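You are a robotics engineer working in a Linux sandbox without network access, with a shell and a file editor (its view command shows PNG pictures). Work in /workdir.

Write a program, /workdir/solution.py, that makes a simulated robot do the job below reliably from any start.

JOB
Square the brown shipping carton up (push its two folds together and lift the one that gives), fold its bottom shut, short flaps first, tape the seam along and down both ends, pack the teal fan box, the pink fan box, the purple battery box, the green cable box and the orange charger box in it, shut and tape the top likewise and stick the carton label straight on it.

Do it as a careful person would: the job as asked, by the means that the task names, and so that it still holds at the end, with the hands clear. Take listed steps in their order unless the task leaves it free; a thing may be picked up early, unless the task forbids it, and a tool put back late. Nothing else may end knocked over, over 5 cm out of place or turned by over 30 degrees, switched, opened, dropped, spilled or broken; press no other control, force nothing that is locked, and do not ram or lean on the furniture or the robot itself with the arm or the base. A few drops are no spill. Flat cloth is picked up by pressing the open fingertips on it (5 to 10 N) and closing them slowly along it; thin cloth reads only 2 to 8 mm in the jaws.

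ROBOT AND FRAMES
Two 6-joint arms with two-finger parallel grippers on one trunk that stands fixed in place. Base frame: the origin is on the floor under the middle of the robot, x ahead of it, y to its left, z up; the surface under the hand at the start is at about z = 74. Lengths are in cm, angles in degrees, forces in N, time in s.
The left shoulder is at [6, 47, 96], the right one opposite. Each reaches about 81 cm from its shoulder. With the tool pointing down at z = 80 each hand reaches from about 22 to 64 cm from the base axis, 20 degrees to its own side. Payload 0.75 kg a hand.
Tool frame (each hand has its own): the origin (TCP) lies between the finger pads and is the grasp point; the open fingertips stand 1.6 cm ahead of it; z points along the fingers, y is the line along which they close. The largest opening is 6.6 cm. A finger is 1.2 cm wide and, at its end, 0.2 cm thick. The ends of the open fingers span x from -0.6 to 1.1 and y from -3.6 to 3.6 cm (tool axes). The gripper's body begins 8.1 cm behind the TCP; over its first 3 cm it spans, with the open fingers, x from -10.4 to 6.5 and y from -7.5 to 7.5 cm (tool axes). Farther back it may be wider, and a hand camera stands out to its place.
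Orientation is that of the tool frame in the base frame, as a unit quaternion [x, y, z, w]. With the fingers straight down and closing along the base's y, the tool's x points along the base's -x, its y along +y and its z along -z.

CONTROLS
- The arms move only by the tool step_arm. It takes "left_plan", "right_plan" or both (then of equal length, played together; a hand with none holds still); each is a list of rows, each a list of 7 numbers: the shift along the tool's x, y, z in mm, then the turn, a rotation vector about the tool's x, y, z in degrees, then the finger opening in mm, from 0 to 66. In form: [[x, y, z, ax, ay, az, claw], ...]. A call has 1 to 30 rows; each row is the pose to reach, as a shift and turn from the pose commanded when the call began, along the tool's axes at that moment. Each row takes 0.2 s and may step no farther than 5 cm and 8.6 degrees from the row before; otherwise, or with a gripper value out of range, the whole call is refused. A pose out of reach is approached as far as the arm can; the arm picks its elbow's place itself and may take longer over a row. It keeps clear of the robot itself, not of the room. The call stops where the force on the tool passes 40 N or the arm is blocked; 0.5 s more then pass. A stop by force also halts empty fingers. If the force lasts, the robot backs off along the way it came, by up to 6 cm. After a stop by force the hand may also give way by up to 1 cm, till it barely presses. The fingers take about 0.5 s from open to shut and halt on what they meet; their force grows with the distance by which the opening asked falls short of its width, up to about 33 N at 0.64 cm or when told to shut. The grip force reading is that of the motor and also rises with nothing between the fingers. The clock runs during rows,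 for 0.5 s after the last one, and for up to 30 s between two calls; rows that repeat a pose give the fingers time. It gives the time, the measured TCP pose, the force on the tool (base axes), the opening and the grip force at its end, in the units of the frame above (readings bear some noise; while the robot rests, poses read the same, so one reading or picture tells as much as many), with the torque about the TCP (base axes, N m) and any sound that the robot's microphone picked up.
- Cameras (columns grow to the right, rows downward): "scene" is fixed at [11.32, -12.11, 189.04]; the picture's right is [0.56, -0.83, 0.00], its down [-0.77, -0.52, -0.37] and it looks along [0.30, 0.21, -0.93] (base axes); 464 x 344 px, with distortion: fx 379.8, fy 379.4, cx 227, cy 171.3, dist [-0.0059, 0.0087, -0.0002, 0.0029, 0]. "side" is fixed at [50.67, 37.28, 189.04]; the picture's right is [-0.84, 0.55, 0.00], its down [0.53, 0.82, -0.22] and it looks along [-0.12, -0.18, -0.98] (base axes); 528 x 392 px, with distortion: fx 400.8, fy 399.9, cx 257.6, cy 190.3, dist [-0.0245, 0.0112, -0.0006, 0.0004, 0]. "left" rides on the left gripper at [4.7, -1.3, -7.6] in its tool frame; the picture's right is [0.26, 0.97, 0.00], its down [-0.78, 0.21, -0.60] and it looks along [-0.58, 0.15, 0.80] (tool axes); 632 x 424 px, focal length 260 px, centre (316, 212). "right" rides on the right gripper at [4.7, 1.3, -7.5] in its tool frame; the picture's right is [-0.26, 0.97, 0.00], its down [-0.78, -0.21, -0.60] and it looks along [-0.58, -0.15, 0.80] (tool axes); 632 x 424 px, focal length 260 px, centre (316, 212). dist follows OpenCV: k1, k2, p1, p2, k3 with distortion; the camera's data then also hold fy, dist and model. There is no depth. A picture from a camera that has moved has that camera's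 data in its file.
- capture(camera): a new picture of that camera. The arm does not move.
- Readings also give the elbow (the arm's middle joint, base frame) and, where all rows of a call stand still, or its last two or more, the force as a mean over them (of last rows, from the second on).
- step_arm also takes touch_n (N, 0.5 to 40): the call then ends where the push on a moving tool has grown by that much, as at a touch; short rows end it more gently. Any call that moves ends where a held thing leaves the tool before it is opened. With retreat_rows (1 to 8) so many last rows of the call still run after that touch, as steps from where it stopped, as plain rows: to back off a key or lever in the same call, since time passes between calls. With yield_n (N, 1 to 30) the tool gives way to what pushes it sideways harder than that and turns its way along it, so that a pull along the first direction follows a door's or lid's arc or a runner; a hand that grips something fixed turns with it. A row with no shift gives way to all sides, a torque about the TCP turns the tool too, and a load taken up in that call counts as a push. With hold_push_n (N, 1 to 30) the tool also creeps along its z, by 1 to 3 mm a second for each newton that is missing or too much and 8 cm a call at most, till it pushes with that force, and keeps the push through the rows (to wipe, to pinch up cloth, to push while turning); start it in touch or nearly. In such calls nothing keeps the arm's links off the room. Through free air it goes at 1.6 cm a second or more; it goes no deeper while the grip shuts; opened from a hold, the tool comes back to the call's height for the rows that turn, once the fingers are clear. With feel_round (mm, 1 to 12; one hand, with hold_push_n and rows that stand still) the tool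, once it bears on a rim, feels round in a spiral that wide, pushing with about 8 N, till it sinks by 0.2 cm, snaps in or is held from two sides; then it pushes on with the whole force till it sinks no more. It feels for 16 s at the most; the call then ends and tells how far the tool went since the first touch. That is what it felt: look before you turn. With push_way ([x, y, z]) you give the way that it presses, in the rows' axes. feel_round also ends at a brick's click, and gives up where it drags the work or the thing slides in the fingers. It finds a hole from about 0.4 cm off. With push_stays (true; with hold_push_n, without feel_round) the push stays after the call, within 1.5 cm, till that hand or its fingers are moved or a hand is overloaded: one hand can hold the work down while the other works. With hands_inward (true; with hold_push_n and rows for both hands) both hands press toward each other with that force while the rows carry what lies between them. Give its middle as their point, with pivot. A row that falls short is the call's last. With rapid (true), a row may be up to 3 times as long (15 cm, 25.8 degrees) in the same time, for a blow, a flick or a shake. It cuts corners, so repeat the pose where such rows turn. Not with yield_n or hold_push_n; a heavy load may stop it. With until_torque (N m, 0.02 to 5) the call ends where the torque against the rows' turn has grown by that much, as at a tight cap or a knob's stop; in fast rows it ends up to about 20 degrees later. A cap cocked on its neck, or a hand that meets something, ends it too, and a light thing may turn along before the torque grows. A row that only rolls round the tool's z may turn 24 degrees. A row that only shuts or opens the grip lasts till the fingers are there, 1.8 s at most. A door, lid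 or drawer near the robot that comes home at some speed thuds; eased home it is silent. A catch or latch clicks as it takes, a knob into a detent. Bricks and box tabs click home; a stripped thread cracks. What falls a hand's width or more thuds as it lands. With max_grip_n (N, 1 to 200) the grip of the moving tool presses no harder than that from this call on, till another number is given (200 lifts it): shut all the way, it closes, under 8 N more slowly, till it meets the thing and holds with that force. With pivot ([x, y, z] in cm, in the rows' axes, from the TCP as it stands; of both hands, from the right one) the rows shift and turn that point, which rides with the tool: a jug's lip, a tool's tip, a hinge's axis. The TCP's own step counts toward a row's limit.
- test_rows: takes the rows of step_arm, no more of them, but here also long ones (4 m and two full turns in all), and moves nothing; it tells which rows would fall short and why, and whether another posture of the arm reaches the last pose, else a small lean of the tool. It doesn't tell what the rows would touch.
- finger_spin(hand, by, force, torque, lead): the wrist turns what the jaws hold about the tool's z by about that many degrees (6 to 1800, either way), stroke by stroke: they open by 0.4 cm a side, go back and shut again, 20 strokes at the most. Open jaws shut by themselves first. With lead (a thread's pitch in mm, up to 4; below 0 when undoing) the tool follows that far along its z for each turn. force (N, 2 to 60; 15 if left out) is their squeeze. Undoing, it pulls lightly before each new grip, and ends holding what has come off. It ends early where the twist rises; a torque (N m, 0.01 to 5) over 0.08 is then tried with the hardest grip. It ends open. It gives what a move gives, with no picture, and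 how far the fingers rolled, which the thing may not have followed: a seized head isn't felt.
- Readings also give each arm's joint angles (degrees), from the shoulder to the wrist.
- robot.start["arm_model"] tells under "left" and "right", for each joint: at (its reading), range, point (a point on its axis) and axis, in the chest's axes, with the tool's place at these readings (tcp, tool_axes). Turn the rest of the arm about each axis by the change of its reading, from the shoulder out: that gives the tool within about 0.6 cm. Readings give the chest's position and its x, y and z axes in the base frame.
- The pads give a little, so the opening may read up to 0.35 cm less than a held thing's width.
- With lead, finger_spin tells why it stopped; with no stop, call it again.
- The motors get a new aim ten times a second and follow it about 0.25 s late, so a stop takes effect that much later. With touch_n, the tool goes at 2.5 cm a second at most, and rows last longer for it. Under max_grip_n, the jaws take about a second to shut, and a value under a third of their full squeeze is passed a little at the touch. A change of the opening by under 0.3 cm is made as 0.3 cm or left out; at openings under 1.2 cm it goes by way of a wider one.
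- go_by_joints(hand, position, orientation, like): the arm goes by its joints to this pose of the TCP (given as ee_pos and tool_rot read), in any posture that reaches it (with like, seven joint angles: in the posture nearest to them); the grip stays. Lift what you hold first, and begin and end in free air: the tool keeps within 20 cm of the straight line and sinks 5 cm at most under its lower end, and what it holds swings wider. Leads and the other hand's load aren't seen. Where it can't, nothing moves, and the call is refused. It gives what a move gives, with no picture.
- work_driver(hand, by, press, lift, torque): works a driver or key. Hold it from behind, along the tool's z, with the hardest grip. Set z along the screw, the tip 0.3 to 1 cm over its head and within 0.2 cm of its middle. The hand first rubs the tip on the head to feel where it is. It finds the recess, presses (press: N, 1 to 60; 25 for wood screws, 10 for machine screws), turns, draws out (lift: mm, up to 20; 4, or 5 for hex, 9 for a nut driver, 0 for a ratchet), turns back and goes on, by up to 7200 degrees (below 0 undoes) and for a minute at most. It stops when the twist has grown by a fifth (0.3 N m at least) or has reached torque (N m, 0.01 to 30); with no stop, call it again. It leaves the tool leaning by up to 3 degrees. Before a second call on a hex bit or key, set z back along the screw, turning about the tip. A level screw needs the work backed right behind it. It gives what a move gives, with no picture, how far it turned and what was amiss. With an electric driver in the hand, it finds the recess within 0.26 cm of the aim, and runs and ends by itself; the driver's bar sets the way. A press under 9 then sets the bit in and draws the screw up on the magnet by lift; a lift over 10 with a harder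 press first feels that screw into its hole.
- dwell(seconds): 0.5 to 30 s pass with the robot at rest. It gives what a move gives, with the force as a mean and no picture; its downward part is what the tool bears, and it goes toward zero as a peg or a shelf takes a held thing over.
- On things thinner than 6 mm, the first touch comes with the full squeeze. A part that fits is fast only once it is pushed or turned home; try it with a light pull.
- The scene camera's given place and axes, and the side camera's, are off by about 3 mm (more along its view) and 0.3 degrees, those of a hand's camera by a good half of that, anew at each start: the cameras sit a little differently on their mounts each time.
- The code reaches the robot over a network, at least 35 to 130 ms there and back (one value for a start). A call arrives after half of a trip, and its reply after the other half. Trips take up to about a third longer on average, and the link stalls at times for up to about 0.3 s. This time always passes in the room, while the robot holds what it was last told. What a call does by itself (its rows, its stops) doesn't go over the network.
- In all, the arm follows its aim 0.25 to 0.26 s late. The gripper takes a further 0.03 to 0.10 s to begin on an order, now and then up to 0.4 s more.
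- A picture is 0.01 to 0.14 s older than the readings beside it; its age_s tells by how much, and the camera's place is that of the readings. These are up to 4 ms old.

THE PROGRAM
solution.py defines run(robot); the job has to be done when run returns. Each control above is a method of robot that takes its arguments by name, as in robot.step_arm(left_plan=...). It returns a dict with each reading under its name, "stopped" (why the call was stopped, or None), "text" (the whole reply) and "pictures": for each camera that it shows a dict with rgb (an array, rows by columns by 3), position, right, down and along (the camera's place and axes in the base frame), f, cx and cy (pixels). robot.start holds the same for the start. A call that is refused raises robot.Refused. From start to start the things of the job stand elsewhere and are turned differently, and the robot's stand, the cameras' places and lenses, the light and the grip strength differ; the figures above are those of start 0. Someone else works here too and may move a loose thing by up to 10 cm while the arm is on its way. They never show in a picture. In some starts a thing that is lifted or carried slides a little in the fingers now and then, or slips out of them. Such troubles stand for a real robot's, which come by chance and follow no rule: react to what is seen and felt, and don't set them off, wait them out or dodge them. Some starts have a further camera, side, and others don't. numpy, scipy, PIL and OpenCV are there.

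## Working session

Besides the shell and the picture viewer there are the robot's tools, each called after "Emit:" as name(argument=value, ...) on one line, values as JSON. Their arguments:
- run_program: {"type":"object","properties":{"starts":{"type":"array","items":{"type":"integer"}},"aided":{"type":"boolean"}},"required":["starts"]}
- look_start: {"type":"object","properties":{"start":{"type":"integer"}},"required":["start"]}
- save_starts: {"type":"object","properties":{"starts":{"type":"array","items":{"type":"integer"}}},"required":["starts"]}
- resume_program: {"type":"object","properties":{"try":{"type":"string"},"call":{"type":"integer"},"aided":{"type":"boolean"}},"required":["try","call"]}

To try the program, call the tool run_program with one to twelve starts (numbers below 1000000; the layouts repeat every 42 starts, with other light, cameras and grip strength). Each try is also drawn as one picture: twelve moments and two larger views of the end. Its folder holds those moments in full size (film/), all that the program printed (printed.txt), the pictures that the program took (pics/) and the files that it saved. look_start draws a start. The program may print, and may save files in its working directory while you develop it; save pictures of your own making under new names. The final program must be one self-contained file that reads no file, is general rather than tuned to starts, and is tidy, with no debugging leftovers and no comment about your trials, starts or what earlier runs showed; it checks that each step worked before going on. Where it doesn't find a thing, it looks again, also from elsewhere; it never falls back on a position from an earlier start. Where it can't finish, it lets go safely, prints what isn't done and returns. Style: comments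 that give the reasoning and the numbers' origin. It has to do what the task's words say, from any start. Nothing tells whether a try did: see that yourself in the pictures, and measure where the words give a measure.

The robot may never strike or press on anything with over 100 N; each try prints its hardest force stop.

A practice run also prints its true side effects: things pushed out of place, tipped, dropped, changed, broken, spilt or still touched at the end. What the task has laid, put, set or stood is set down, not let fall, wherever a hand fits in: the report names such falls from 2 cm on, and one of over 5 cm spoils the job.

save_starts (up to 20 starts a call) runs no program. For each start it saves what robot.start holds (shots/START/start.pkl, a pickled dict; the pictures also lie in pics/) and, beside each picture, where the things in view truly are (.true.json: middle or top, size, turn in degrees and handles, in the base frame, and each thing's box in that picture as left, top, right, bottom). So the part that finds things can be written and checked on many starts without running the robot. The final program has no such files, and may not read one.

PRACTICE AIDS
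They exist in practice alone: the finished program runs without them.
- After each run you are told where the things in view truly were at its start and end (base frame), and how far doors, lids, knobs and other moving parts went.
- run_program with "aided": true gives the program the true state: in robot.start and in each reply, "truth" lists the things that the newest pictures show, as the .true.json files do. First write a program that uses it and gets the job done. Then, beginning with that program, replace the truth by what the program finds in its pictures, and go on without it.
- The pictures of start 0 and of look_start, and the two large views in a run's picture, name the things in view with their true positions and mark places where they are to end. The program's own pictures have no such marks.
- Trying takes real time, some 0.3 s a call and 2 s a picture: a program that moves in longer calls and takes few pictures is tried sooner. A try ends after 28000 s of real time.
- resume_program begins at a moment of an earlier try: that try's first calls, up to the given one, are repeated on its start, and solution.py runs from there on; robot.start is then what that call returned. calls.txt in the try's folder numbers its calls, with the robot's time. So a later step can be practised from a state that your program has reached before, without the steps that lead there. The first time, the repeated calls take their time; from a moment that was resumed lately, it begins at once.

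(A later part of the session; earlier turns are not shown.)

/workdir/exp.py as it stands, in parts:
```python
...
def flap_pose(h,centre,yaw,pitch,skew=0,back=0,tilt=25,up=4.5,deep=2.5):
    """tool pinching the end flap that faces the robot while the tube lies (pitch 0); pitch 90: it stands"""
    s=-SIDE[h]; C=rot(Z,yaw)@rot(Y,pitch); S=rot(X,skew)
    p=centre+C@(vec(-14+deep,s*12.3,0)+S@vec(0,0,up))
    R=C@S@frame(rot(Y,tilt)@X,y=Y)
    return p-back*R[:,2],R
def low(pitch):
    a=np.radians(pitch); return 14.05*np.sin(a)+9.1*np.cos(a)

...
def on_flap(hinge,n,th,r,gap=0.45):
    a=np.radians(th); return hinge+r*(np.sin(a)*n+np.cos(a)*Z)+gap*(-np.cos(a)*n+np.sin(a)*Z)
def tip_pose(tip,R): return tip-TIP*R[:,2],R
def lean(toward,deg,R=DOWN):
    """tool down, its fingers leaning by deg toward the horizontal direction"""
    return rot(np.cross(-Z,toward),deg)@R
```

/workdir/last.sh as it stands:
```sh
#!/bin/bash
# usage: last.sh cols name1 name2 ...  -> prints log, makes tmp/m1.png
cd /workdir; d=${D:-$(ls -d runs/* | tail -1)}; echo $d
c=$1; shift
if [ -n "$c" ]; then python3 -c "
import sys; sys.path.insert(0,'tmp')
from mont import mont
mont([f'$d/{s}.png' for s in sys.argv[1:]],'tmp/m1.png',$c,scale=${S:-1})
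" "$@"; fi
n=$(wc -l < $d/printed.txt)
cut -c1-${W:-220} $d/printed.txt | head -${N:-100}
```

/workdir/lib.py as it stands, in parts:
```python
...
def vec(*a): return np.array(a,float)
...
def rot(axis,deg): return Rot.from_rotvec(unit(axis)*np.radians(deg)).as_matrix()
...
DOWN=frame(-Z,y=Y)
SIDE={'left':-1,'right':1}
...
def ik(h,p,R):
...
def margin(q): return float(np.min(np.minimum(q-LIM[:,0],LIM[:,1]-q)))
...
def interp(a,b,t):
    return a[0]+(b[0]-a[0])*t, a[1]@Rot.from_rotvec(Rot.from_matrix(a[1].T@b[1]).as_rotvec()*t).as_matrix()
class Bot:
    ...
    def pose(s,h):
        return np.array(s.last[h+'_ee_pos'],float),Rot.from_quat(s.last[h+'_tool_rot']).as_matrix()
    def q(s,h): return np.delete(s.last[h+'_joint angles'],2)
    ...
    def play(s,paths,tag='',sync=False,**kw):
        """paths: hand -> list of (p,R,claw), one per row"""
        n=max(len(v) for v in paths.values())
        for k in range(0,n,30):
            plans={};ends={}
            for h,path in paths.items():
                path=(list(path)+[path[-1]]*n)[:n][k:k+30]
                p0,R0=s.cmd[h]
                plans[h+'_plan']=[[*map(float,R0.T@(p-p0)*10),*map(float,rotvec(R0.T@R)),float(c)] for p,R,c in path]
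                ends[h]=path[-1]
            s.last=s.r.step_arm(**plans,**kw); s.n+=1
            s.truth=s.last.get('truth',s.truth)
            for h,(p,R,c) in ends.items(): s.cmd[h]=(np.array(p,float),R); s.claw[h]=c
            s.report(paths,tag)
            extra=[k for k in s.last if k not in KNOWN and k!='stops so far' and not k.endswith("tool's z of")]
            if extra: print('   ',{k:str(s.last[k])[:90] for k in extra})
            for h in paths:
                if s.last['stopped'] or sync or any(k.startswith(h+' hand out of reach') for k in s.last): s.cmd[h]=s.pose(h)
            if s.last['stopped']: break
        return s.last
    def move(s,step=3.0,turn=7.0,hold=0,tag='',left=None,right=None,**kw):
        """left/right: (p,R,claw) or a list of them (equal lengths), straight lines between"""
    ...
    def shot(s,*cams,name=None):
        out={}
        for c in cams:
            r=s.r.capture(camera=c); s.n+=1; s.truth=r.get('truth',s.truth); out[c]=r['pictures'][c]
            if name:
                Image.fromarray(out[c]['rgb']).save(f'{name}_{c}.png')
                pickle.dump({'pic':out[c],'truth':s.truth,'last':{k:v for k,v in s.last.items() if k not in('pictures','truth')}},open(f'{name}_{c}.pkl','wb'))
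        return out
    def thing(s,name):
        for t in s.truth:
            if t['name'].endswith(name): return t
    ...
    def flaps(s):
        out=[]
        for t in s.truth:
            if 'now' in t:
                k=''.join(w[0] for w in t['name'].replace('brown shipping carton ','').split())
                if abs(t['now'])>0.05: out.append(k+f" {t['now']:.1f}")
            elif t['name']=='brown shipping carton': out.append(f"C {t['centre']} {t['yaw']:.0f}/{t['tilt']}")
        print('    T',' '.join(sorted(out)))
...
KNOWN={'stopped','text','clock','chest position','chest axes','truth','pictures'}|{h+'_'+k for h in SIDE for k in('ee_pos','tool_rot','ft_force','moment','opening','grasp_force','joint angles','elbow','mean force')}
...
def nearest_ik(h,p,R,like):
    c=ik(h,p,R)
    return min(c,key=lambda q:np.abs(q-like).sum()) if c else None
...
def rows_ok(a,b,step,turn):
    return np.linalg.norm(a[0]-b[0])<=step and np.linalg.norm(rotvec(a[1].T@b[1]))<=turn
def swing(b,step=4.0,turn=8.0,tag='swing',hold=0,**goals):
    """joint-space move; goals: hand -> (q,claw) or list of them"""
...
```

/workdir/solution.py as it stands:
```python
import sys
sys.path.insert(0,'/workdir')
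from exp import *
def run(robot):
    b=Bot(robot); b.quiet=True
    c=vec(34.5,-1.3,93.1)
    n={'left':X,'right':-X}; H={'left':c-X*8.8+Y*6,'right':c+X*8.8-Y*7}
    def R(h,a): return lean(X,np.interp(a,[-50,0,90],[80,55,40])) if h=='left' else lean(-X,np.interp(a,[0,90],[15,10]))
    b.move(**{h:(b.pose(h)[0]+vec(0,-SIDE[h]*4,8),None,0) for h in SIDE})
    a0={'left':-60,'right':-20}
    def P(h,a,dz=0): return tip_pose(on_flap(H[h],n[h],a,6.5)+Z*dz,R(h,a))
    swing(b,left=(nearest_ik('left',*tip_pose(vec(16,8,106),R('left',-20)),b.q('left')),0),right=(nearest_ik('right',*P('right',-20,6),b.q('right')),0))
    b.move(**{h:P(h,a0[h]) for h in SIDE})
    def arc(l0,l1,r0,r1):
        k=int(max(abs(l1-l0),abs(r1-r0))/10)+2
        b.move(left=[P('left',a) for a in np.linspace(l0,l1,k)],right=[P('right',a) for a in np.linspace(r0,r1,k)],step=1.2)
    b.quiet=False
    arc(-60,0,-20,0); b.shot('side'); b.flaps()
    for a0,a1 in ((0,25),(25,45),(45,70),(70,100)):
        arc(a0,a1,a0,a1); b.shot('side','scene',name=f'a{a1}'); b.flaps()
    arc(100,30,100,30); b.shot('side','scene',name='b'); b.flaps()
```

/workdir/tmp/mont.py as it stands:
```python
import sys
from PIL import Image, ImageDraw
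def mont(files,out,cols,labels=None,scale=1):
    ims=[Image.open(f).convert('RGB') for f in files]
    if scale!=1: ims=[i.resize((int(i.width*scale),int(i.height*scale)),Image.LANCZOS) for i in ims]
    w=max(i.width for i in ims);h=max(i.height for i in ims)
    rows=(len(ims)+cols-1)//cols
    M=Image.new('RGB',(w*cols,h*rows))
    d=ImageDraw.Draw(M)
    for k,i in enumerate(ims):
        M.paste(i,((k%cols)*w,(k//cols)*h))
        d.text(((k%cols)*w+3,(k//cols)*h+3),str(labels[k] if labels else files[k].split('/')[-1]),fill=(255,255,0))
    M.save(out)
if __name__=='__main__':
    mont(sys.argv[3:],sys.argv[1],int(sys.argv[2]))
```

Emit:
resume_program(try="024_start13", call=119, aided=true)

```text
start 13: the program crashed; ended at 161 s after 1 calls; force stops 0; side effects: none; picture: runs/025_start13/film.png
truly, at the start (base frame, cm): brown shipping carton middle [31.7, 21.4, 74.2], turned -85.0 degrees; teal fan box middle [54.3, 35.9, 77.3], turned 176.0 degrees; brown shipping carton inside top [27.3, 21.0, 83.3], turned -85.0 degrees; pink fan box middle [52.5, 50.7, 77.3], turned -108.0 degrees; purple battery box middle [24.6, 47.3, 75.2], turned 79.0 degrees; green cable box middle [35.6, 38.8, 75.2], turned -166.0 degrees; orange charger box middle [32.9, 48.0, 75.7], turned -128.0 degrees; carton label middle [59.6, -34.6, 81.5], turned -96.0 degrees; brown shipping carton back wall middle [33.1, 3.4, 75.2], turned to 178.0 degrees (shut 90.0, open 0.0); brown shipping carton back bottom flap middle [23.5, 2.7, 75.2], turned to 0.0 degrees (shut 90.0, open 0.0); brown shipping carton right wall middle [33.4, -0.1, 74.5], turned to 2.0 degrees (shut 90.0, open 0.0); brown shipping carton right bottom flap middle [24.2, -0.8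, 74.5], turned to -0.0 degrees (shut 90.0, open 0.0); brown shipping carton back top flap middle [42.7, 4.2, 75.2], turned to 0.0 degrees (shut 90.0, open 0.0); brown shipping carton right top flap middle [42.6, 0.7, 74.5], turned to -0.0 degrees (shut 90.0, open 0.0); brown shipping carton front bottom flap middle [22.1, 20.6, 74.2], turned to 0.0 degrees (shut 90.0, open 0.0); brown shipping carton left wall middle [31.4, 24.9, 74.9], turned to 2.0 degrees (shut 90.0, open 0.0)
truly, at the end (base frame, cm): brown shipping carton middle [25.3, -1.4, 88.1], turned -89.0 degrees; teal fan box middle [54.7, 35.8, 77.3], turned 177.0 degrees; brown shipping carton inside top [34.5, -1.3, 92.6], turned -89.0 degrees; pink fan box middle [52.5, 50.7, 77.3], turned -108.0 degrees; purple battery box middle [24.6, 47.3, 75.2], turned 79.0 degrees; green cable box middle [35.6, 38.8, 75.2], turned -166.0 degrees; orange charger box middle [32.9, 48.0, 75.7], turned -128.0 degrees; carton label middle [59.6, -34.6, 81.5], turned -96.0 degrees; brown shipping carton right bottom flap middle [34.6, -10.0, 94.9], turned to 63.6 degrees (shut 90.0, open 0.0); brown shipping carton left bottom flap middle [34.4, 7.1, 94.6], turned to 66.5 degrees (shut 90.0, open 0.0); brown shipping carton right wall middle [34.7, -14.1, 88.1], turned to 89.6 degrees (shut 90.0, open 0.0); brown shipping carton back bottom flap middle [43.8, -1.3, 97.8], turned to -1.3 degrees (shut 90.0, open 0.0); brown shipping carton left wall middle [34.4, 11.3, 88.1], turned to 89.6 degrees (shut 90.0, open 0.0); brown shipping carton front bottom flap middle [22.1, -1.5, 96.5], turned to -44.2 degrees (shut 90.0, open 0.0); brown shipping carton back wall middle [43.7, -1.3, 88.1], turned to 90.4 degrees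 (shut 90.0, open 0.0); brown shipping carton right top flap middle [34.7, -14.1, 78.9], turned to -0.0 degrees (shut 90.0, open 0.0)
truly, parts that move: brown shipping carton back wall turns from 90 (shut) to 0 (open) degrees: 178 at the start, 87.7 to 178 on the way, 90.4 at the end; brown shipping carton back bottom flap turns from 90 (shut) to 0 (open) degrees: 0 at the start, -1.4 to 0 on the way, -1.3 at the end; brown shipping carton right wall turns from 90 (shut) to 0 (open) degrees: 2 at the start, 2 to 92.3 on the way, 89.6 at the end; brown shipping carton right bottom flap turns from 90 (shut) to 0 (open) degrees: -0 at the start, -0 to 121.5 on the way, 63.6 at the end; brown shipping carton back top flap turns from 90 (shut) to 0 (open) degrees: 0 at the start, 0 to 0 on the way, 0 at the end; brown shipping carton right top flap turns from 90 (shut) to 0 (open) degrees: -0 at the start, -0 to -0 on the way, -0 at the end; brown shipping carton front bottom flap turns from 90 (shut) to 0 (open) degrees: 0 at the start, -44.5 to 0 on the way, -44.2 at the end; brown shipping carton left wall turns from 90 (shut) to 0 (open) degrees: 2 at the start, 2 to 92.3 on the way, 89.6 at the end
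Traceback (most recent call last):
  File "solution.py", line 12, in run
    swing(b,left=(nearest_ik('left',*tip_pose(vec(16,8,106),R('left',-20)),b.q('left')),0),right=(nearest_ik('right',*P('right',-20,6),b.q('right')),0))
    ~~~~~^^^^^^^^^^^^^^^^^^^^^^^^^^^^^^^^^^^^^^^^^^^^^^^^^^^^^^^^^^^^^^^^^^^^^^^^^^^^^^^^^^^^^^^^^^^^^^^^^^^^^^^^^^^^^^^^^^^^^^^^^^^^^^^^^^^^^^^^^^^^^^^
  File "/workdir/lib.py", line 208, in swing
    seg={h:[fk(h,cur[h]+(nxt[h][0]-cur[h])*k/n) for k in range(n+1)] for h in goals}
                         ~~~~~~~~~^~~~~~~
TypeError: unsupported operand type(s) for -: 'NoneType' and 'float'
```

```bash
cd /workdir; cat > dry.py <<'EOF'
"""kinematic dry run: python dry.py RUN [entry]  - follows the rows perfectly, tells what is out of reach"""
import sys,pickle,runpy,io,contextlib,os,glob
from lib import *
class Dry:
    class Refused(Exception): pass
    def __init__(s,last,truth=()):
        s.st=dict(last); s.st['truth']=list(truth); s.start=s.st; s.n=0; s.t=0
        s.P={h:(np.array(last[h+'_ee_pos']),Rot.from_quat(last[h+'_tool_rot']).as_matrix()) for h in SIDE}
        s.q={h:np.delete(last[h+'_joint angles'],2) for h in SIDE}
    def out(s):
        d={k:v for k,v in s.st.items() if k in KNOWN}; d['stopped']=None
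        for h in SIDE:
            d[h+'_ee_pos']=list(s.P[h][0]); d[h+'_tool_rot']=list(Rot.from_matrix(s.P[h][1]).as_quat()); d[h+'_joint angles']=list(np.insert(s.q[h],2,0)); d[h+'_ft_force']=[0,0,0]
        s.n+=1; return d
    def step_arm(s,**k):
        for h in SIDE:
            if h+'_plan' not in k: continue
            p0,R0=s.P[h]; bad=[]; prev=(p0,R0)
            for i,r in enumerate(k[h+'_plan']):
                P=(p0+R0@np.array(r[:3])/10,R0@Rot.from_rotvec(np.radians(r[3:6])).as_matrix())
                if not rows_ok(prev,P,5,8.6): bad.append(f'{i}:step')
                prev=P; q=nearest_ik(h,*P,s.q[h])
                if q is None: bad.append(f'{i}:reach')
                else:
                    if margin(q)<1: bad.append(f'{i}:lim{q.round()}')
                    elif np.abs(q-s.q[h]).max()>25: bad.append(f'{i}:jump{q.round()}')
                    s.q[h]=q
                s.P[h]=P
            if bad: print('call',s.n+1,h,bad[:2],len(bad),s.P[h][0],file=sys.stderr)
        s.t+=0.5+0.2*len(k.get('left_plan',k.get('right_plan')))
        return s.out()
    def dwell(s,seconds): return s.out()
    def capture(s,camera):
        s.n+=1; return {'pictures':{camera:{'rgb':np.zeros((2,2,3),np.uint8)}},'truth':s.st['truth']}
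if __name__=='__main__':
    d=glob.glob(f'runs/{sys.argv[1]}*')[0]; L=[]
    with open(d+'/log.pkl','rb') as f:
        try:
            while True: L.append(pickle.load(f))
        except EOFError: pass
    last=L[-1]['last'] if len(sys.argv)<3 else [l for l in L if l['n']<=int(sys.argv[2])][-1]['last']
    truth=[]
    for f in sorted(glob.glob(d+'/*_*.pkl'),key=os.path.getmtime): truth=pickle.load(open(f,'rb'))['truth']+truth
    os.makedirs('tmp/dry',exist_ok=True); os.chdir('tmp/dry')
    r=Dry(last,truth)
    with contextlib.redirect_stdout(io.StringIO()): runpy.run_path('../../solution.py')['run'](r)
    print('dry ok',r.n,'calls',round(r.t),'s; last call of',d,open('../../'+d+'/calls.txt').read().split('\n')[-2])
EOF
sed -i "s|else lean(-X,np.interp(a,\[0,90\],\[15,10\]))|else lean(Y,35,rot(Z,90)@DOWN)|" solution.py; python3 dry.py 024
```

```text
dry ok 20 calls 16 s; last call of runs/024_start13 119 160.0 s capture
```

Emit:
resume_program(try="024_start13", call=119, aided=true)

```text
start 13: the program ran to its end; ended at 179 s after 20 calls; force stops 0; side effects: set carton back bottom is still touched; set carton front bottom is still touched; picture: runs/026_start13/film.png
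truly, at the start (base frame, cm): brown shipping carton middle [31.7, 21.4, 74.2], turned -85.0 degrees; teal fan box middle [54.3, 35.9, 77.3], turned 176.0 degrees; brown shipping carton inside top [27.3, 21.0, 83.3], turned -85.0 degrees; pink fan box middle [52.5, 50.7, 77.3], turned -108.0 degrees; purple battery box middle [24.6, 47.3, 75.2], turned 79.0 degrees; green cable box middle [35.6, 38.8, 75.2], turned -166.0 degrees; orange charger box middle [32.9, 48.0, 75.7], turned -128.0 degrees; carton label middle [59.6, -34.6, 81.5], turned -96.0 degrees; brown shipping carton back wall middle [33.1, 3.4, 75.2], turned to 178.0 degrees (shut 90.0, open 0.0); brown shipping carton back bottom flap middle [23.5, 2.7, 75.2], turned to 0.0 degrees (shut 90.0, open 0.0); brown shipping carton right wall middle [33.4, -0.1, 74.5], turned to 2.0 degrees (shut 90.0, open 0.0); brown shipping carton right bottom flap middle [24.2, -0.8, 74.5], turned to -0.0 degrees (shut 90.0, open 0.0); brown shipping carton back top flap middle [42.7, 4.2, 75.2], turned to 0.0 degrees (shut 90.0, open 0.0); brown shipping carton right top flap middle [42.6, 0.7, 74.5], turned to -0.0 degrees (shut 90.0, open 0.0); brown shipping carton front bottom flap middle [22.1, 20.6, 74.2], turned to 0.0 degrees (shut 90.0, open 0.0); brown shipping carton left wall middle [31.4, 24.9, 74.9], turned to 2.0 degrees (shut 90.0, open 0.0)
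truly, at the end (base frame, cm): brown shipping carton middle [29.3, 5.8, 88.1], turned -132.0 degrees; teal fan box middle [54.7, 35.8, 77.3], turned 177.0 degrees; brown shipping carton inside top [36.1, -0.3, 92.6], turned -132.0 degrees; pink fan box middle [52.5, 50.7, 77.3], turned -108.0 degrees; purple battery box middle [24.6, 47.3, 75.2], turned 79.0 degrees; green cable box middle [35.6, 38.8, 75.2], turned -166.0 degrees; orange charger box middle [32.9, 48.0, 75.7], turned -128.0 degrees; carton label middle [59.6, -34.6, 81.5], turned -96.0 degrees; brown shipping carton front bottom flap middle [29.0, 6.1, 97.8], turned to -5.5 degrees (shut 90.0, open 0.0); brown shipping carton back bottom flap middle [42.9, -6.3, 97.8], turned to 1.6 degrees (shut 90.0, open 0.0); brown shipping carton right bottom flap middle [30.3, -6.6, 94.9], turned to 63.0 degrees (shut 90.0, open 0.0); brown shipping carton back wall middle [43.0, -6.3, 88.1], turned to 89.3 degrees (shut 90.0, open 0.0); brown shipping carton left bottom flap middle [41.9, 6.0, 94.7], turned to 65.8 degrees (shut 90.0, open 0.0); brown shipping carton right wall middle [27.6, -9.6, 88.1], turned to 90.7 degrees (shut 90.0, open 0.0); brown shipping carton front top flap middle [29.3, 5.8, 78.5], turned to 0.1 degrees (shut 90.0, open 0.0); brown shipping carton left wall middle [44.7, 9.1, 88.1], turned to 90.7 degrees (shut 90.0, open 0.0)
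truly, parts that move: brown shipping carton back wall turns from 90 (shut) to 0 (open) degrees: 178 at the start, 89.1 to 178 on the way, 89.3 at the end; brown shipping carton back bottom flap turns from 90 (shut) to 0 (open) degrees: 0 at the start, -1.3 to 5.2 on the way, 1.6 at the end; brown shipping carton right wall turns from 90 (shut) to 0 (open) degrees: 2 at the start, 2 to 90.9 on the way, 90.7 at the end; brown shipping carton right bottom flap turns from 90 (shut) to 0 (open) degrees: -0 at the start, -0 to 63.6 on the way, 63 at the end; brown shipping carton back top flap turns from 90 (shut) to 0 (open) degrees: 0 at the start, -0.5 to 4.9 on the way, 1.3 at the end; brown shipping carton right top flap turns from 90 (shut) to 0 (open) degrees: -0 at the start, -0 to -0 on the way, -0 at the end; brown shipping carton front bottom flap turns from 90 (shut) to 0 (open) degrees: 0 at the start, -44.2 to 4.7 on the way, -5.5 at the end; brown shipping carton left wall turns from 90 (shut) to 0 (open) degrees: 2 at the start, 2 to 90.9 on the way, 90.7 at the end
#4  L p[23.7 4.7 100.1] e[-0.1 -0.0 -0.5] r[1 -1 1] F[-1 -1 -2] op 0.0/26 R p[44.4 -9.8 100.7] e[0.6 -0.4 -0.4] r[-0 0 -1] F[8 4 0] op 0.0/26
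    T C [27.9, 2.6, 88.1] -105/90 bbf 1.9 bw 89.1 fbf -32.1 ftf 1.1 lbf 66.4 lw 90.9 rbf 63.4 rw 90.9
#6  L p[26.3 4.6 99.8] e[-0.3 -0.1 -0.5] r[1 -0 0] F[-2 2 -2] op 0.0/26 R p[42.2 -10.3 100.5] e[1.2 -0.9 -0.1] r[-0 -0 -2] F[8 2 3] op 0.0/26
    T C [28.5, 4.5, 88.1] -114/90 bbf 5.1 btf -0.2 bw 89.9 fbf -16.7 ftf 1.1 lbf 66.4 lw 90.1 rbf 63.4 rw 90.1
#9  L p[28.2 4.8 99.2] e[-0.4 0.1 -0.1] r[1 0 0] F[-4 4 -0] op 0.0/26 R p[40.4 -10.5 99.7] e[1.4 -1.2 0.2] r[-0 -0 -2] F[7 1 4] op 0.0/26
    T C [29.3, 6.2, 88.1] -124/90 bbf 5.1 btf -0.5 bw 89.9 fbf -0.3 ftf 1.0 lbf 66.4 lw 90.1 rbf 63.3 rw 90.1
#12  L p[29.3 4.5 97.9] e[-1.1 -0.2 0.9] r[-0 -0 -0] F[-9 10 5] op 0.0/26 R p[40.0 -11.1 98.3] e[2.6 -1.8 1.1] r[1 -1 -5] F[10 -4 9] op 0.0/26
    T C [30.4, 6.6, 88.1] -131/90 bbf 5.2 btf 0.8 bw 89.9 fbf 4.6 ftf -0.5 lbf 66.5 lw 90.1 rbf 63.4 rw 90.1
#15  L p[29.6 3.8 96.1] e[-1.4 -0.9 2.3] r[-2 -1 -1] F[-11 9 19] op 0.0/26 R p[40.5 -11.9 96.1] e[3.7 -2.6 2.2] r[2 -2 -7] F[12 -9 11] op 0.0/26
    T C [31.2, 6.1, 88.1] -132/90 bbf 5.2 btf 4.9 bw 89.9 fbf 4.7 ftf -4.5 lbf 66.5 lw 90.0 rbf 63.4 rw 90.1
#18  L p[27.3 4.3 99.8] e[0.1 -0.4 -0.3] r[0 0 0] F[1 -5 -0] op 0.0/26 R p[40.6 -9.9 100.9] e[0.2 -0.6 0.4] r[0 -0 -1] F[-4 -3 -2] op 0.0/25
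    T C [29.3, 5.8, 88.1] -132/90 bbf 1.6 bw 89.3 fbf -5.5 ftf 0.1 lbf 65.8 lw 90.7 rbf 63.0 rw 90.7
```

```bash
cd /workdir; cat >> exp.py <<'EOF'
def straddle(h,c,yaw,roll,deep=4.5,up=0.0,d=0.0,el=45,side=1):
    """fingers round the side edge of a long flap (side 1: far, -1: near); c: middle of the rim; the tips stand deep cm inside the end wall"""
    s=SIDE[h]; C=rot(Z,yaw); S=rot(Y,-side*roll)
    R=C@S@lean(Y*s,90-el,rot(Z,90*s)@DOWN)
    tip=c+C@(X*side*8.8+S@vec(-side*d,-s*(12.15-deep),up))
    return tip-1.7*R[:,2],R
EOF
cat > solution.py <<'EOF'
import sys
sys.path.insert(0,'/workdir')
from exp import *
def run(robot):
    b=Bot(robot); b.quiet=True
    c=vec(34.5,-1.3,93.1); yaw=1
    S=lambda roll,claw,**k:{h:(*straddle(h,c,yaw,roll,**k),claw) for h in SIDE}
    b.move(**{h:(b.pose(h)[0]+vec(0,-SIDE[h]*9,2),None,55) for h in SIDE})
    b.move(**S(0,55,deep=-3,up=6))
    b.quiet=False
    b.move(**S(0,55,deep=4.5,up=5),step=1.5)
    b.move(**S(0,55,up=-0.6),step=1)
    b.shot('side','left',name='a'); b.flaps()
    b.move(**S(0,14,up=-0.6),hold=2)
    b.shot('side','left',name='b'); b.flaps()
    for r in (20,40,60,70):
        b.move(**S(r,14,up=-0.6+r/60),turn=4)
        b.shot('side','left',name=f'c{r}'); b.flaps()
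    b.move(**S(70,14,up=3,deep=-3),step=1)
    b.shot('side','left',name='d'); b.flaps()
EOF
python3 dry.py 024
```

```text
dry ok 24 calls 15 s; last call of runs/024_start13 119 160.0 s capturecall 16 left ['0:jump[ 44.  15. 115. -44. -13. -15.]'] 1 [41.76  7.68 93.9 ]
call 16 right ['0:jump[ 40.  13. 118. -56. -17.  -7.]'] 1 [ 42.07 -10.02  93.9 ]
```

Emit:
resume_program(try="024_start13", call=119, aided=true)

```text
start 13: the program ran to its end; ended at 177 s after 24 calls; force stops 0; side effects: set carton back is still touched; set carton right bottom is still touched; set carton left bottom is still touched; set carton back bottom is still touched; picture: runs/027_start13/film.png
truly, at the start (base frame, cm): brown shipping carton middle [31.7, 21.4, 74.2], turned -85.0 degrees; teal fan box middle [54.3, 35.9, 77.3], turned 176.0 degrees; brown shipping carton inside top [27.3, 21.0, 83.3], turned -85.0 degrees; pink fan box middle [52.5, 50.7, 77.3], turned -108.0 degrees; purple battery box middle [24.6, 47.3, 75.2], turned 79.0 degrees; green cable box middle [35.6, 38.8, 75.2], turned -166.0 degrees; orange charger box middle [32.9, 48.0, 75.7], turned -128.0 degrees; carton label middle [59.6, -34.6, 81.5], turned -96.0 degrees; brown shipping carton back wall middle [33.1, 3.4, 75.2], turned to 178.0 degrees (shut 90.0, open 0.0); brown shipping carton back bottom flap middle [23.5, 2.7, 75.2], turned to 0.0 degrees (shut 90.0, open 0.0); brown shipping carton right wall middle [33.4, -0.1, 74.5], turned to 2.0 degrees (shut 90.0, open 0.0); brown shipping carton right bottom flap middle [24.2, -0.8, 74.5], turned to -0.0 degrees (shut 90.0, open 0.0); brown shipping carton back top flap middle [42.7, 4.2, 75.2], turned to 0.0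 degrees (shut 90.0, open 0.0); brown shipping carton right top flap middle [42.6, 0.7, 74.5], turned to -0.0 degrees (shut 90.0, open 0.0); brown shipping carton front bottom flap middle [22.1, 20.6, 74.2], turned to 0.0 degrees (shut 90.0, open 0.0); brown shipping carton left wall middle [31.4, 24.9, 74.9], turned to 2.0 degrees (shut 90.0, open 0.0)
truly, at the end (base frame, cm): brown shipping carton middle [25.3, -1.2, 88.1], turned -87.0 degrees; teal fan box middle [54.7, 35.8, 77.3], turned 177.0 degrees; brown shipping carton inside top [34.5, -0.8, 92.6], turned -87.0 degrees; pink fan box middle [52.5, 50.7, 77.3], turned -108.0 degrees; purple battery box middle [24.6, 47.3, 75.2], turned 79.0 degrees; green cable box middle [35.6, 38.8, 75.2], turned -166.0 degrees; orange charger box middle [32.9, 48.0, 75.7], turned -128.0 degrees; carton label middle [59.6, -34.6, 81.5], turned -96.0 degrees; brown shipping carton right bottom flap middle [35.0, -9.2, 92.5], turned to 93.8 degrees (shut 90.0, open 0.0); brown shipping carton left bottom flap middle [33.9, 7.0, 92.3], turned to 96.9 degrees (shut 90.0, open 0.0); brown shipping carton back bottom flap middle [41.5, -1.1, 97.2], turned to 28.7 degrees (shut 90.0, open 0.0); brown shipping carton left wall middle [33.9, 11.6, 88.1], turned to 87.9 degrees (shut 90.0, open 0.0); brown shipping carton back wall middle [43.7, -1.0, 88.1], turned to 92.1 degrees (shut 90.0, open 0.0); brown shipping carton right wall middle [35.1, -13.8, 88.1], turned to 87.9 degrees (shut 90.0, open 0.0); brown shipping carton left top flap middle [33.9, 11.6, 78.9], turned to -0.0 degrees (shut 90.0, open 0.0); brown shipping carton right top flap middle [35.1, -13.8, 78.9], turned to -0.0 degrees (shut 90.0, open 0.0)
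truly, parts that move: brown shipping carton back wall turns from 90 (shut) to 0 (open) degrees: 178 at the start, 90.4 to 178 on the way, 92.1 at the end; brown shipping carton back bottom flap turns from 90 (shut) to 0 (open) degrees: 0 at the start, -1.3 to 29.3 on the way, 28.7 at the end; brown shipping carton right wall turns from 90 (shut) to 0 (open) degrees: 2 at the start, 2 to 89.6 on the way, 87.9 at the end; brown shipping carton right bottom flap turns from 90 (shut) to 0 (open) degrees: -0 at the start, -0 to 94.6 on the way, 93.8 at the end; brown shipping carton back top flap turns from 90 (shut) to 0 (open) degrees: 0 at the start, -0.2 to 2.3 on the way, 2.3 at the end; brown shipping carton right top flap turns from 90 (shut) to 0 (open) degrees: -0 at the start, -0 to -0 on the way, -0 at the end; brown shipping carton front bottom flap turns from 90 (shut) to 0 (open) degrees: 0 at the start, -44.2 to 0 on the way, -44.2 at the end; brown shipping carton left wall turns from 90 (shut) to 0 (open) degrees: 2 at the start, 2 to 89.6 on the way, 87.9 at the end
0] op 5.5/0
#4  L p[43.3 7.5 94.9] e[0.2 -0.2 1.2] r[-1 -0 1] F[1 -2 4] op 5.5/0 R p[43.6 -9.9 95.0] e[0.2 0.1 1.3] r[1 -0 -0] F[1 0 3] op 5.5/0
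    T C [25.3, -1.4, 88.1] -89/90 bbf -1.3 btf -0.2 bw 90.4 lbf 82.3 lw 89.6 rbf 78.2 rw 89.6
#7  L p[43.2 7.4 94.7] e[0.1 -0.3 1.0] r[-1 -1 0] F[0 0 3] op 1.4/0 R p[43.6 -9.9 94.9] e[0.2 0.1 1.2] r[1 -1 -0] F[0 0 5] op 1.4/1
    T C [25.9, -1.0, 88.1] -89/90 bbf -0.4 btf 2.3 bw 92.2 lbf 84.4 lw 87.8 rbf 80.1 rw 87.8
#10  L p[43.0 7.7 94.1] e[0.2 -0.0 0.1] r[-1 1 1] F[4 -3 1] op 1.3/3 R p[43.3 -10.1 94.2] e[0.2 -0.1 0.2] r[0 0 -0] F[4 3 0] op 1.4/0
    T C [25.5, -1.1, 88.1] -88/90 bbf 8.2 bw 92.2 lbf 93.6 lw 87.8 rbf 94.6 rw 87.8
#13  L p[42.4 7.3 94.6] e[0.1 -0.4 0.5] r[-1 1 1] F[3 -3 1] op 1.3/4 R p[42.7 -9.8 94.1] e[0.1 0.2 0.0] r[1 0 -0] F[5 4 -1] op 1.4/0
    T C [25.5, -1.2, 88.1] -87/90 bbf 27.8 bw 92.2 lbf 96.5 lw 87.8 rbf 94.6 rw 87.8
#16  L p[42.4 7.2 94.6] e[0.6 -0.4 0.7] r[-1 19 0] F[2 -2 2] op 1.2/2 R p[42.6 -9.8 94.1] e[0.5 0.2 0.2] r[-0 19 0] F[5 4 -1] op 1.4/1
    {'left hand out of reach, approached as far as the arm can': 'row 2 (row 2: joint 6 at its end (1 is at the shoulder); short by 0.4 cm and 7.0 degrees)', 'right hand out of reach, approached as far as the arm can': 'row 2 (row 2: joint 6 at its end (1 is at the shoulder); short by 0.3 cm and 6.0 degrees)'}
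    T C [25.4, -1.2, 88.1] -87/90 bbf 29.3 bw 92.2 lbf 96.6 lw 87.8 rbf 94.4 rw 87.8
#19  L p[42.4 7.3 94.7] e[0.9 -0.4 1.0] r[-1 28 -0] F[4 -4 2] op 1.5/0 R p[42.6 -9.8 94.1] e[0.8 0.3 0.4] r[-0 28 -0] F[4 4 0] op 1.5/4
    {'left hand out of reach, approached as far as the arm can': 'row 1 (row 1: joint 6 at its end (1 is at the shoulder); short by 0.2 cm and 3.0 degrees)', 'right hand out of reach, approached as far as the arm can': 'row 1 (row 1: joint 6 at its end (1 is at the shoulder); short by 0.2 cm and 3.0 degrees)'}
    T C [25.4, -1.2, 88.1] -87/90 bbf 28.9 bw 92.1 lbf 96.9 lw 87.9 rbf 93.9 rw 87.9
#22  L p[42.3 7.3 94.7] e[3.3 -7.9 0.2] r[-0 28 -0] F[4 -6 -0] op 1.5/0 R p[42.5 -9.8 94.1] e[2.9 7.8 -0.4] r[-0 28 -0] F[4 5 1] op 1.5/4
    {'left hand out of reach, approached as far as the arm can': 'row 1 (row 1: joint 6 at its end (1 is at the shoulder); short by 0.9 cm and 3.0 degrees)', 'right hand out of reach, approached as far as the arm can': 'row 1 (row 1: joint 6 at its end (1 is at the shoulder); short by 0.9 cm and 3.0 degrees)'}
    T C [25.3, -1.2, 88.1] -87/90 bbf 28.7 bw 92.1 lbf 96.9 lw 87.9 rbf 93.8 rw 87.9
```

```bash
cd /workdir; python3 - <<'EOF'
import pickle
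from exp import *
L=[]
with open('runs/027_start13/log.pkl','rb') as f:
    try:
        while True: L.append(pickle.load(f))
    except EOFError: pass
for l in L: print(l['n'],np.round(l['last']['left_joint angles']),np.round(l['last']['right_joint angles']))
c=vec(34.5,-1.3,93.1)
for r in (0,20,40,50,60,70): print(r,ik('left',*straddle('left',c,1,r)))
EOF
N=0 ./last.sh 3 a_left b_left c40_left
```

```text
1 [ 32.  -1.   0. 112.  42.  55. -79.] [ 28.  -3.   0. 114.  42.  57. -81.]
2 [ 26.  12.   0.  97.  48.  58. -84.] [ 22.  12.   0.  96.  48.  62. -89.]
3 [ 34.  19.   0.  87.  46.  54. -76.] [ 31.  18.   0.  89.  47.  57. -81.]
4 [ 34.  23.   0.  91.  52.  48. -84.] [ 31.  22.   0.  93.  52.  51. -89.]
7 [ 34.  23.   0.  91.  52.  48. -85.] [ 31.  22.   0.  93.  52.  51. -89.]
10 [  38.   18.    0.  103.   58.   28. -104.] [  35.   16.    0.  105.   61.   31. -111.]
13 [  44.   15.    0.  112.  112.   12. -168.] [  39.   14.    0.  116.  107.   17. -168.]
16 [  44.   15.    0.  113.  117.   12. -174.] [  40.   13.    0.  116.  113.   17. -175.]
19 [  44.   15.    0.  113.  117.   11. -175.] [  40.   13.    0.  116.  114.   16. -176.]
22 [  44.   15.    0.  113.  116.   11. -175.] [  40.   13.    0.  117.  114.   16. -176.]
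0 [array([ 34.29,  23.5 ,  91.49,  50.94,  48.01, -84.48]), array([  34.29,   23.5 ,   91.49, -129.06,  -48.01,   95.52])]
20 [array([  38.58,   17.39,  103.31,   57.8 ,   27.51, -104.05]), array([  38.58,   17.39,  103.31, -122.2 ,  -27.51,   75.95])]
40 [array([  43.13,   14.89,  113.42,  113.33,   12.01, -170.88]), array([ 43.13,  14.89, 113.42, -66.67, -12.01,   9.12])]
50 [array([ 45.25,  15.31, 117.51, 159.98,  16.59, 137.06]), array([ 45.25,  15.31, 117.51, -20.02, -16.59, -42.94])]
60 [array([ 47.08,  16.92, 120.76, 177.88,  26.99, 113.74]), array([ 47.08,  16.92, 120.76,  -2.12, -26.99, -66.26])]
70 [array([  48.5 ,   19.7 ,  123.04, -175.79,   38.8 ,  101.81]), array([ 48.5 ,  19.7 , 123.04,   4.21, -38.8 , -78.19])]
runs/027_start13
```

View /workdir/tmp/m1.png

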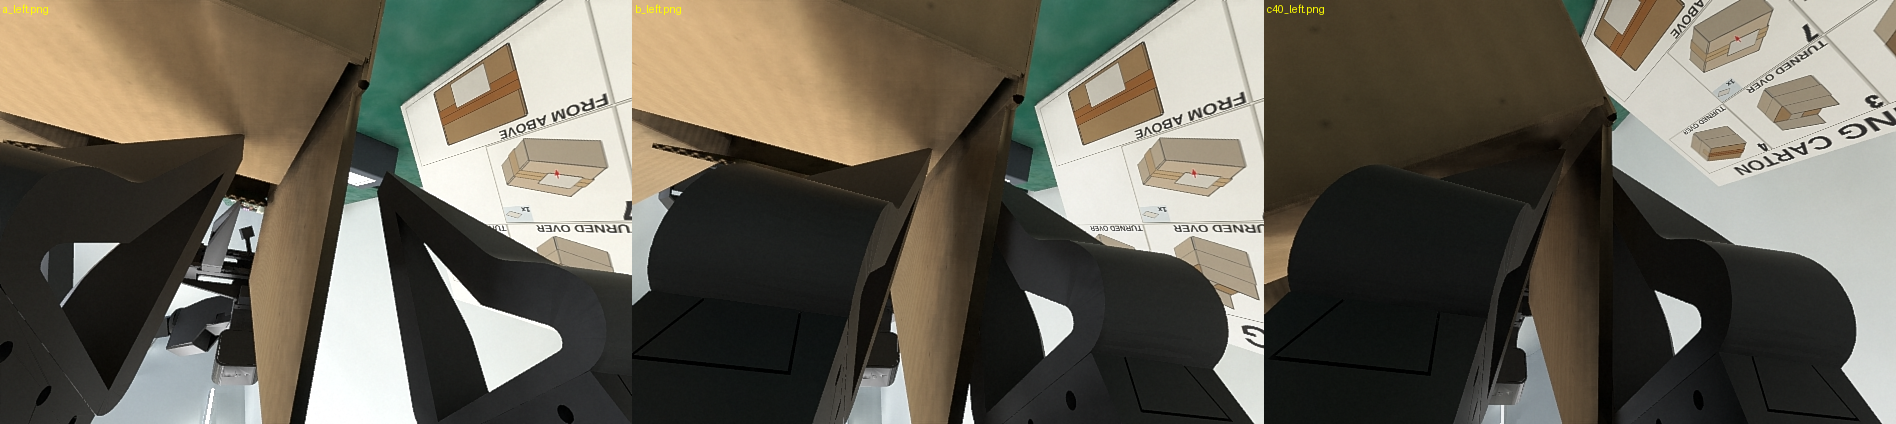

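```bash
cd /workdir; python3 - <<'EOF'
import re
s=open('dry.py').read()
s=s.replace("elif np.abs(q-s.q[h]).max()>25","elif np.abs(q-s.q[h]).max()>30")
open('dry.py','w').write(s)
EOF
cat > solution.py <<'EOF'
import sys
sys.path.insert(0,'/workdir')
from exp import *
def run(robot):
    b=Bot(robot); b.quiet=True
    c=vec(34.5,-1.3,93.1); yaw=1
    S=lambda h,roll,claw,**k:(*straddle(h,c,yaw,roll,**k),claw)
    b.cmd={h:S(h,40,14,up=0)[:2] for h in SIDE}; b.claw={h:14 for h in SIDE}
    b.move(left=[S('left',35,25,deep=1,up=2),S('left',20,25,deep=-3,up=5),S('left',0,0,deep=-3,up=7,d=-3)],step=1.5)
    b.shot('side'); b.flaps()
    RL=lean(-Y,40,rot(Z,-90)@DOWN); HL=c+X*8.8+Y*6
    PL=lambda a:tip_pose(on_flap(HL,-X,a,6.5),RL)
    b.move(left=PL(-5))
    b.quiet=False
    b.move(left=[PL(a) for a in range(5,46,10)],step=1)
    b.shot('side'); b.flaps()
    b.move(right=[S('right',35,25,deep=1,up=2),S('right',20,25,deep=-3,up=5),S('right',0,0,deep=-3,up=9,d=3)],step=1.5)
    b.shot('side'); b.flaps()
    b.move(left=[PL(a) for a in range(55,106,10)],step=1)
    b.shot('side',name='a'); b.flaps()
    b.quiet=True
    HR=c-X*8.8-Y*4
    def PR(a): return tip_pose(on_flap(HR,X,a,6.5),lean(X,np.interp(a,[-50,0,90],[80,55,40])))
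    b.move(right=(vec(30,-22,108),DOWN))
    swing(b,right=(nearest_ik('right',*tip_pose(vec(15,-8,104),PR(-20)[1]),b.q('right')),0))
    b.move(right=PR(-60))
    b.quiet=False
    b.move(right=[PR(a) for a in range(-50,51,10)],step=1.2)
    b.shot('side'); b.flaps()
    b.move(right=[PR(a) for a in range(60,106,15)],step=1)
    b.shot('side','scene',name='b'); b.flaps()
    b.move(left=[PL(a) for a in range(90,20,-15)],right=[PR(a) for a in range(90,20,-15)],step=1.5)
    b.shot('side','scene',name='c'); b.flaps()
EOF
python3 dry.py 027 13
```

```text
dry ok 20 calls 28 s; last call of runs/027_start13 143 177.4 s capture
```

Emit:
resume_program(try="027_start13", call=132, aided=true)

```text
start 13: the program ran to its end; ended at 204 s after 20 calls; force stops 2, the hardest at 41 N; side effects: set carton back bottom is still touched; picture: runs/028_start13/film.png
truly, at the start (base frame, cm): brown shipping carton middle [31.7, 21.4, 74.2], turned -85.0 degrees; teal fan box middle [54.3, 35.9, 77.3], turned 176.0 degrees; brown shipping carton inside top [27.3, 21.0, 83.3], turned -85.0 degrees; pink fan box middle [52.5, 50.7, 77.3], turned -108.0 degrees; purple battery box middle [24.6, 47.3, 75.2], turned 79.0 degrees; green cable box middle [35.6, 38.8, 75.2], turned -166.0 degrees; orange charger box middle [32.9, 48.0, 75.7], turned -128.0 degrees; carton label middle [59.6, -34.6, 81.5], turned -96.0 degrees; brown shipping carton back wall middle [33.1, 3.4, 75.2], turned to 178.0 degrees (shut 90.0, open 0.0); brown shipping carton back bottom flap middle [23.5, 2.7, 75.2], turned to 0.0 degrees (shut 90.0, open 0.0); brown shipping carton right wall middle [33.4, -0.1, 74.5], turned to 2.0 degrees (shut 90.0, open 0.0); brown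 shipping carton right bottom flap middle [24.2, -0.8, 74.5], turned to -0.0 degrees (shut 90.0, open 0.0); brown shipping carton back top flap middle [42.7, 4.2, 75.2], turned to 0.0 degrees (shut 90.0, open 0.0); brown shipping carton right top flap middle [42.6, 0.7, 74.5], turned to -0.0 degrees (shut 90.0, open 0.0); brown shipping carton front bottom flap middle [22.1, 20.6, 74.2], turned to 0.0 degrees (shut 90.0, open 0.0); brown shipping carton left wall middle [31.4, 24.9, 74.9], turned to 2.0 degrees (shut 90.0, open 0.0)
truly, at the end (base frame, cm): brown shipping carton middle [29.5, 11.5, 88.0], turned -176.0 degrees; teal fan box middle [54.7, 35.8, 77.3], turned 177.0 degrees; brown shipping carton inside top [31.9, 3.2, 93.3], turned -176.0 degrees; pink fan box middle [52.5, 50.7, 77.3], turned -108.0 degrees; purple battery box middle [24.6, 47.3, 75.2], turned 79.0 degrees; green cable box middle [35.6, 38.8, 75.2], turned -166.0 degrees; orange charger box middle [32.9, 48.0, 75.7], turned -128.0 degrees; carton label middle [59.6, -34.6, 81.5], turned -96.0 degrees; brown shipping carton right bottom flap middle [26.3, 4.2, 97.8], turned to 58.8 degrees (shut 90.0, open 0.0); brown shipping carton left bottom flap middle [43.5, 3.7, 92.4], turned to 55.1 degrees (shut 90.0, open 0.0); brown shipping carton back bottom flap middle [38.7, -5.7, 97.8], turned to -17.4 degrees (shut 90.0, open 0.0); brown shipping carton right wall middle [20.6, 2.0, 92.5], turned to 103.9 degrees (shut 90.0, open 0.0); brown shipping carton back wall middle [35.6, -5.8, 88.8], turned to 76.1 degrees (shut 90.0, open 0.0); brown shipping carton front bottom flap middle [32.0, 15.4, 96.0], turned to -33.4 degrees (shut 90.0, open 0.0); brown shipping carton left wall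 middle [44.6, 3.8, 84.3], turned to 103.8 degrees (shut 90.0, open 0.0); brown shipping carton right top flap middle [15.2, -0.2, 86.3], turned to -46.8 degrees (shut 90.0, open 0.0)
truly, parts that move: brown shipping carton back wall turns from 90 (shut) to 0 (open) degrees: 178 at the start, 76 to 178 on the way, 76.1 at the end; brown shipping carton back bottom flap turns from 90 (shut) to 0 (open) degrees: 0 at the start, -25.2 to 27.8 on the way, -17.4 at the end; brown shipping carton right wall turns from 90 (shut) to 0 (open) degrees: 2 at the start, 2 to 104 on the way, 103.9 at the end; brown shipping carton right bottom flap turns from 90 (shut) to 0 (open) degrees: -0 at the start, -0 to 94.6 on the way, 58.8 at the end; brown shipping carton back top flap turns from 90 (shut) to 0 (open) degrees: 0 at the start, -38.3 to 2.3 on the way, -38.3 at the end; brown shipping carton right top flap turns from 90 (shut) to 0 (open) degrees: -0 at the start, -52.7 to -0 on the way, -46.8 at the end; brown shipping carton front bottom flap turns from 90 (shut) to 0 (open) degrees: 0 at the start, -71.4 to 0 on the way, -33.4 at the end; brown shipping carton left wall turns from 90 (shut) to 0 (open) degrees: 2 at the start, 2 to 104 on the way, 103.8 at the end
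    T C [25.3, -1.2, 88.2] -87/90 bbf 26.5 btf -0.7 bw 92.1 lbf 80.7 lw 87.9 rbf 93.6 rw 87.9
#4  L p[40.1 6.2 100.1] e[1.1 0.4 0.7] r[-1 0 2] F[-2 1 -0] op 0.0/25 STOP
    {'stopped in row 10 (right hand)': 'the held thing left the tool; the commanded pose is now the measured one'}
    T C [24.6, -1.3, 88.1] -86/90 bbf 27.3 btf -1.0 bw 92.2 lbf 81.0 lw 87.8 rbf 93.5 rw 87.8
#6  R p[39.9 -17.2 103.2] e[-0.7 0.3 -0.1] r[0 -1 1] F[-4 -3 -3] op 0.3/33
    T C [20.7, -6.9, 95.0] -87/96 bbf 4.5 bw 90.6 lbf 66.3 lw 89.4 rbf 68.8 rw 89.4
#8  L p[37.6 5.9 94.2] e[0.7 0.1 1.0] r[-1 -1 0] F[3 -0 4] op 0.0/26
    T C [20.1, -9.1, 93.6] -85/97 bbf 3.9 btf -1.3 bw 90.6 lbf 65.9 lw 89.4 rbf 65.4 rw 89.4
#13  R p[28.9 -5.7 102.6] e[-0.2 -0.4 3.8] r[3 -3 -1] F[-3 -5 6] op 0.4/34 STOP
    {'stopped in row 16 (right hand)': 'the force on the tool passed its limit at 40 N (the readings are from after the stop); the'}
    T C [30.1, 10.7, 88.1] -174/81 bbf -19.6 bw 78.7 fbf -22.7 lbf 63.3 lw 101.2 rbf 62.8 rtf -47.5 rw 101.2
#15  R p[31.8 -5.3 101.8] e[0.8 -0.0 8.5] r[7 -6 -2] F[-2 -4 7] op 0.4/33 STOP
    {'stopped in row 9 (right hand)': 'the force on the tool passed its limit at 41 N (the readings are from after the stop); the'}
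    T C [31.4, 11.5, 88.3] -173/83 bbf -22.3 bw 76.5 fbf -27.0 lbf 61.7 lw 103.5 rbf 62.0 rtf -50.5 rw 103.5
#18  L p[44.7 10.1 101.0] e[4.3 4.3 0.7] r[1 -3 4] F[-5 4 -1] op 0.0/26 R p[27.3 -5.0 101.0] e[0.2 0.3 0.9] r[3 -1 -1] F[-2 -2 12] op 0.4/33
    T C [29.5, 11.5, 88.0] -176/83 bbf -17.4 bw 76.1 fbf -33.4 lbf 55.1 lw 103.8 rbf 58.8 rtf -46.8 rw 103.9
```

```bash
cd /workdir; python3 - <<'EOF'
s=open('lib.py').read()
s=s.replace("""            for h in paths:
                if s.last['stopped'] or sync""","""            for h in SIDE:
                if s.last['stopped'] or (sync and h in paths)""")
open('lib.py','w').write(s)
EOF
cat >> exp.py <<'EOF'
def stand(b,centre,yaw,sk,to):
    P=lambda c,yw,pit,**k:{h:flap_pose(h,c,yw,pit,**k) for h in SIDE}
    pre=P(centre+vec(0,0,6),yaw,0,skew=sk,back=9)
    swing(b,**{h:(nearest_ik(h,*pre[h],b.q(h)),55) for h in SIDE})
    b.move(**P(centre,yaw,0,skew=sk,back=7),step=2)
    b.move(**P(centre,yaw,0,skew=sk),step=1)
    b.move(**{h:(None,None,0) for h in SIDE},hold=3)
    b.move(**P(centre+Z*2,yaw,0),step=0.6,turn=3)
    way=[P(vec(np.interp(a,[0,25,90],[36.5,36.5,to[0]]),to[1],74+low(a)+1.5),0,a) for a in np.linspace(0,90,19)]
    b.move(**{h:[w[h] for w in way] for h in SIDE},step=2,turn=5)
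    b.move(**P(vec(*to,88),0,90),step=0.5,hold=1)
    b.move(**{h:(None,None,40) for h in SIDE},hold=2)
    b.move(**{h:(b.cmd[h][0]+vec(-1,0,5),lean(-X,10)) for h in SIDE},step=1.5)
def rim(b):
    b.shot('side'); t=b.thing('shipping carton'); yaw=t['yaw']+90
    return vec(*t['centre'][:2],93.1)+rot(Z,yaw)@X*9.15+rot(Z,yaw)@Y*0.3,yaw
def jaw_on(h,c,yaw,side,outer,roll,claw=66,deep=4.5,el=45):
    """open hand whose outer fingertip stands at outer=(inward, up) from the long flap's hinge"""
    s=SIDE[h]; C=rot(Z,yaw); S=rot(Y,-side*roll)
    R=C@S@lean(Y*s,90-el,rot(Z,90*s)@DOWN)
    tip=c+C@(vec(side*(8.8-outer[0]),-s*(12.15-deep),outer[1])+S@vec(-side*claw/20,0,0))
    return tip-1.7*R[:,2],R,claw
EOF
cat > solution.py <<'EOF'
import sys
sys.path.insert(0,'/workdir')
from exp import *
def run(robot):
    b=Bot(robot); b.quiet=True
    b.move(**{h:(b.pose(h)[0]+vec(0,-SIDE[h]*3,8),None,0) for h in SIDE})
    stand(b,vec(33.2,0,83.1),5,9.5,(31,0))
    c,yaw=rim(b) if 'Dry' not in str(type(robot)) else (vec(32,0,93.1),0); b.flaps()
    side={'left':1,'right':-1}
    J=lambda h,o,r,**k:jaw_on(h,c,yaw,side[h],o,r,**k)
    b.move(**{h:J(h,(-3.3,13),0,deep=-3) for h in SIDE})
    b.move(**{h:J(h,(-3.3,6.5),0,deep=-2.5) for h in SIDE})
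    b.quiet=False
    b.move(**{h:[J(h,(-3.3,6*np.cos(a)),0,deep=6*np.sin(a)-0.4) for a in np.radians(np.arange(0,111,10))] for h in SIDE},step=1.2)
    b.shot('side','left',name='a'); b.flaps()
    b.move(left=J('left',(0,-1.2),0,claw=0,deep=5),hold=3)
    b.shot('side','left',name='b'); b.flaps()
    def O(d,r): return J('right',(d-6.6*np.cos(np.radians(r)),6.6*np.sin(np.radians(r))-1.6),r,deep=5)
    b.move(right=O(3.3,50),turn=5); b.shot('side'); b.flaps()
    b.move(right=O(7,50),step=1); b.shot('side'); b.flaps()
    b.move(right=O(10.5,50),step=1); b.shot('side','right',name='c'); b.flaps()
    b.move(right=[J('right',(7*np.sin(a),7*np.cos(a)),r,deep=5) for a,r in zip(np.radians([70,80,90,100]),(30,15,5,0))],step=1); b.shot('side','right',name='d'); b.flaps()
    b.move(left=(None,None,66),hold=2)
    b.move(left=J('left',(-2,6.5),0,deep=5),step=1.5)
    b.move(left=[J('left',(6.5*np.sin(a)-0.4,6.5*np.cos(a)),0,deep=5) for a in np.radians(np.arange(0,101,10))],step=1.2)
    b.shot('side','scene',name='e'); b.flaps()
EOF
python3 dry.py 018
```

```text
dry ok 33 calls 43 s; last call of runs/018_start13 75 91.2 s capture
```

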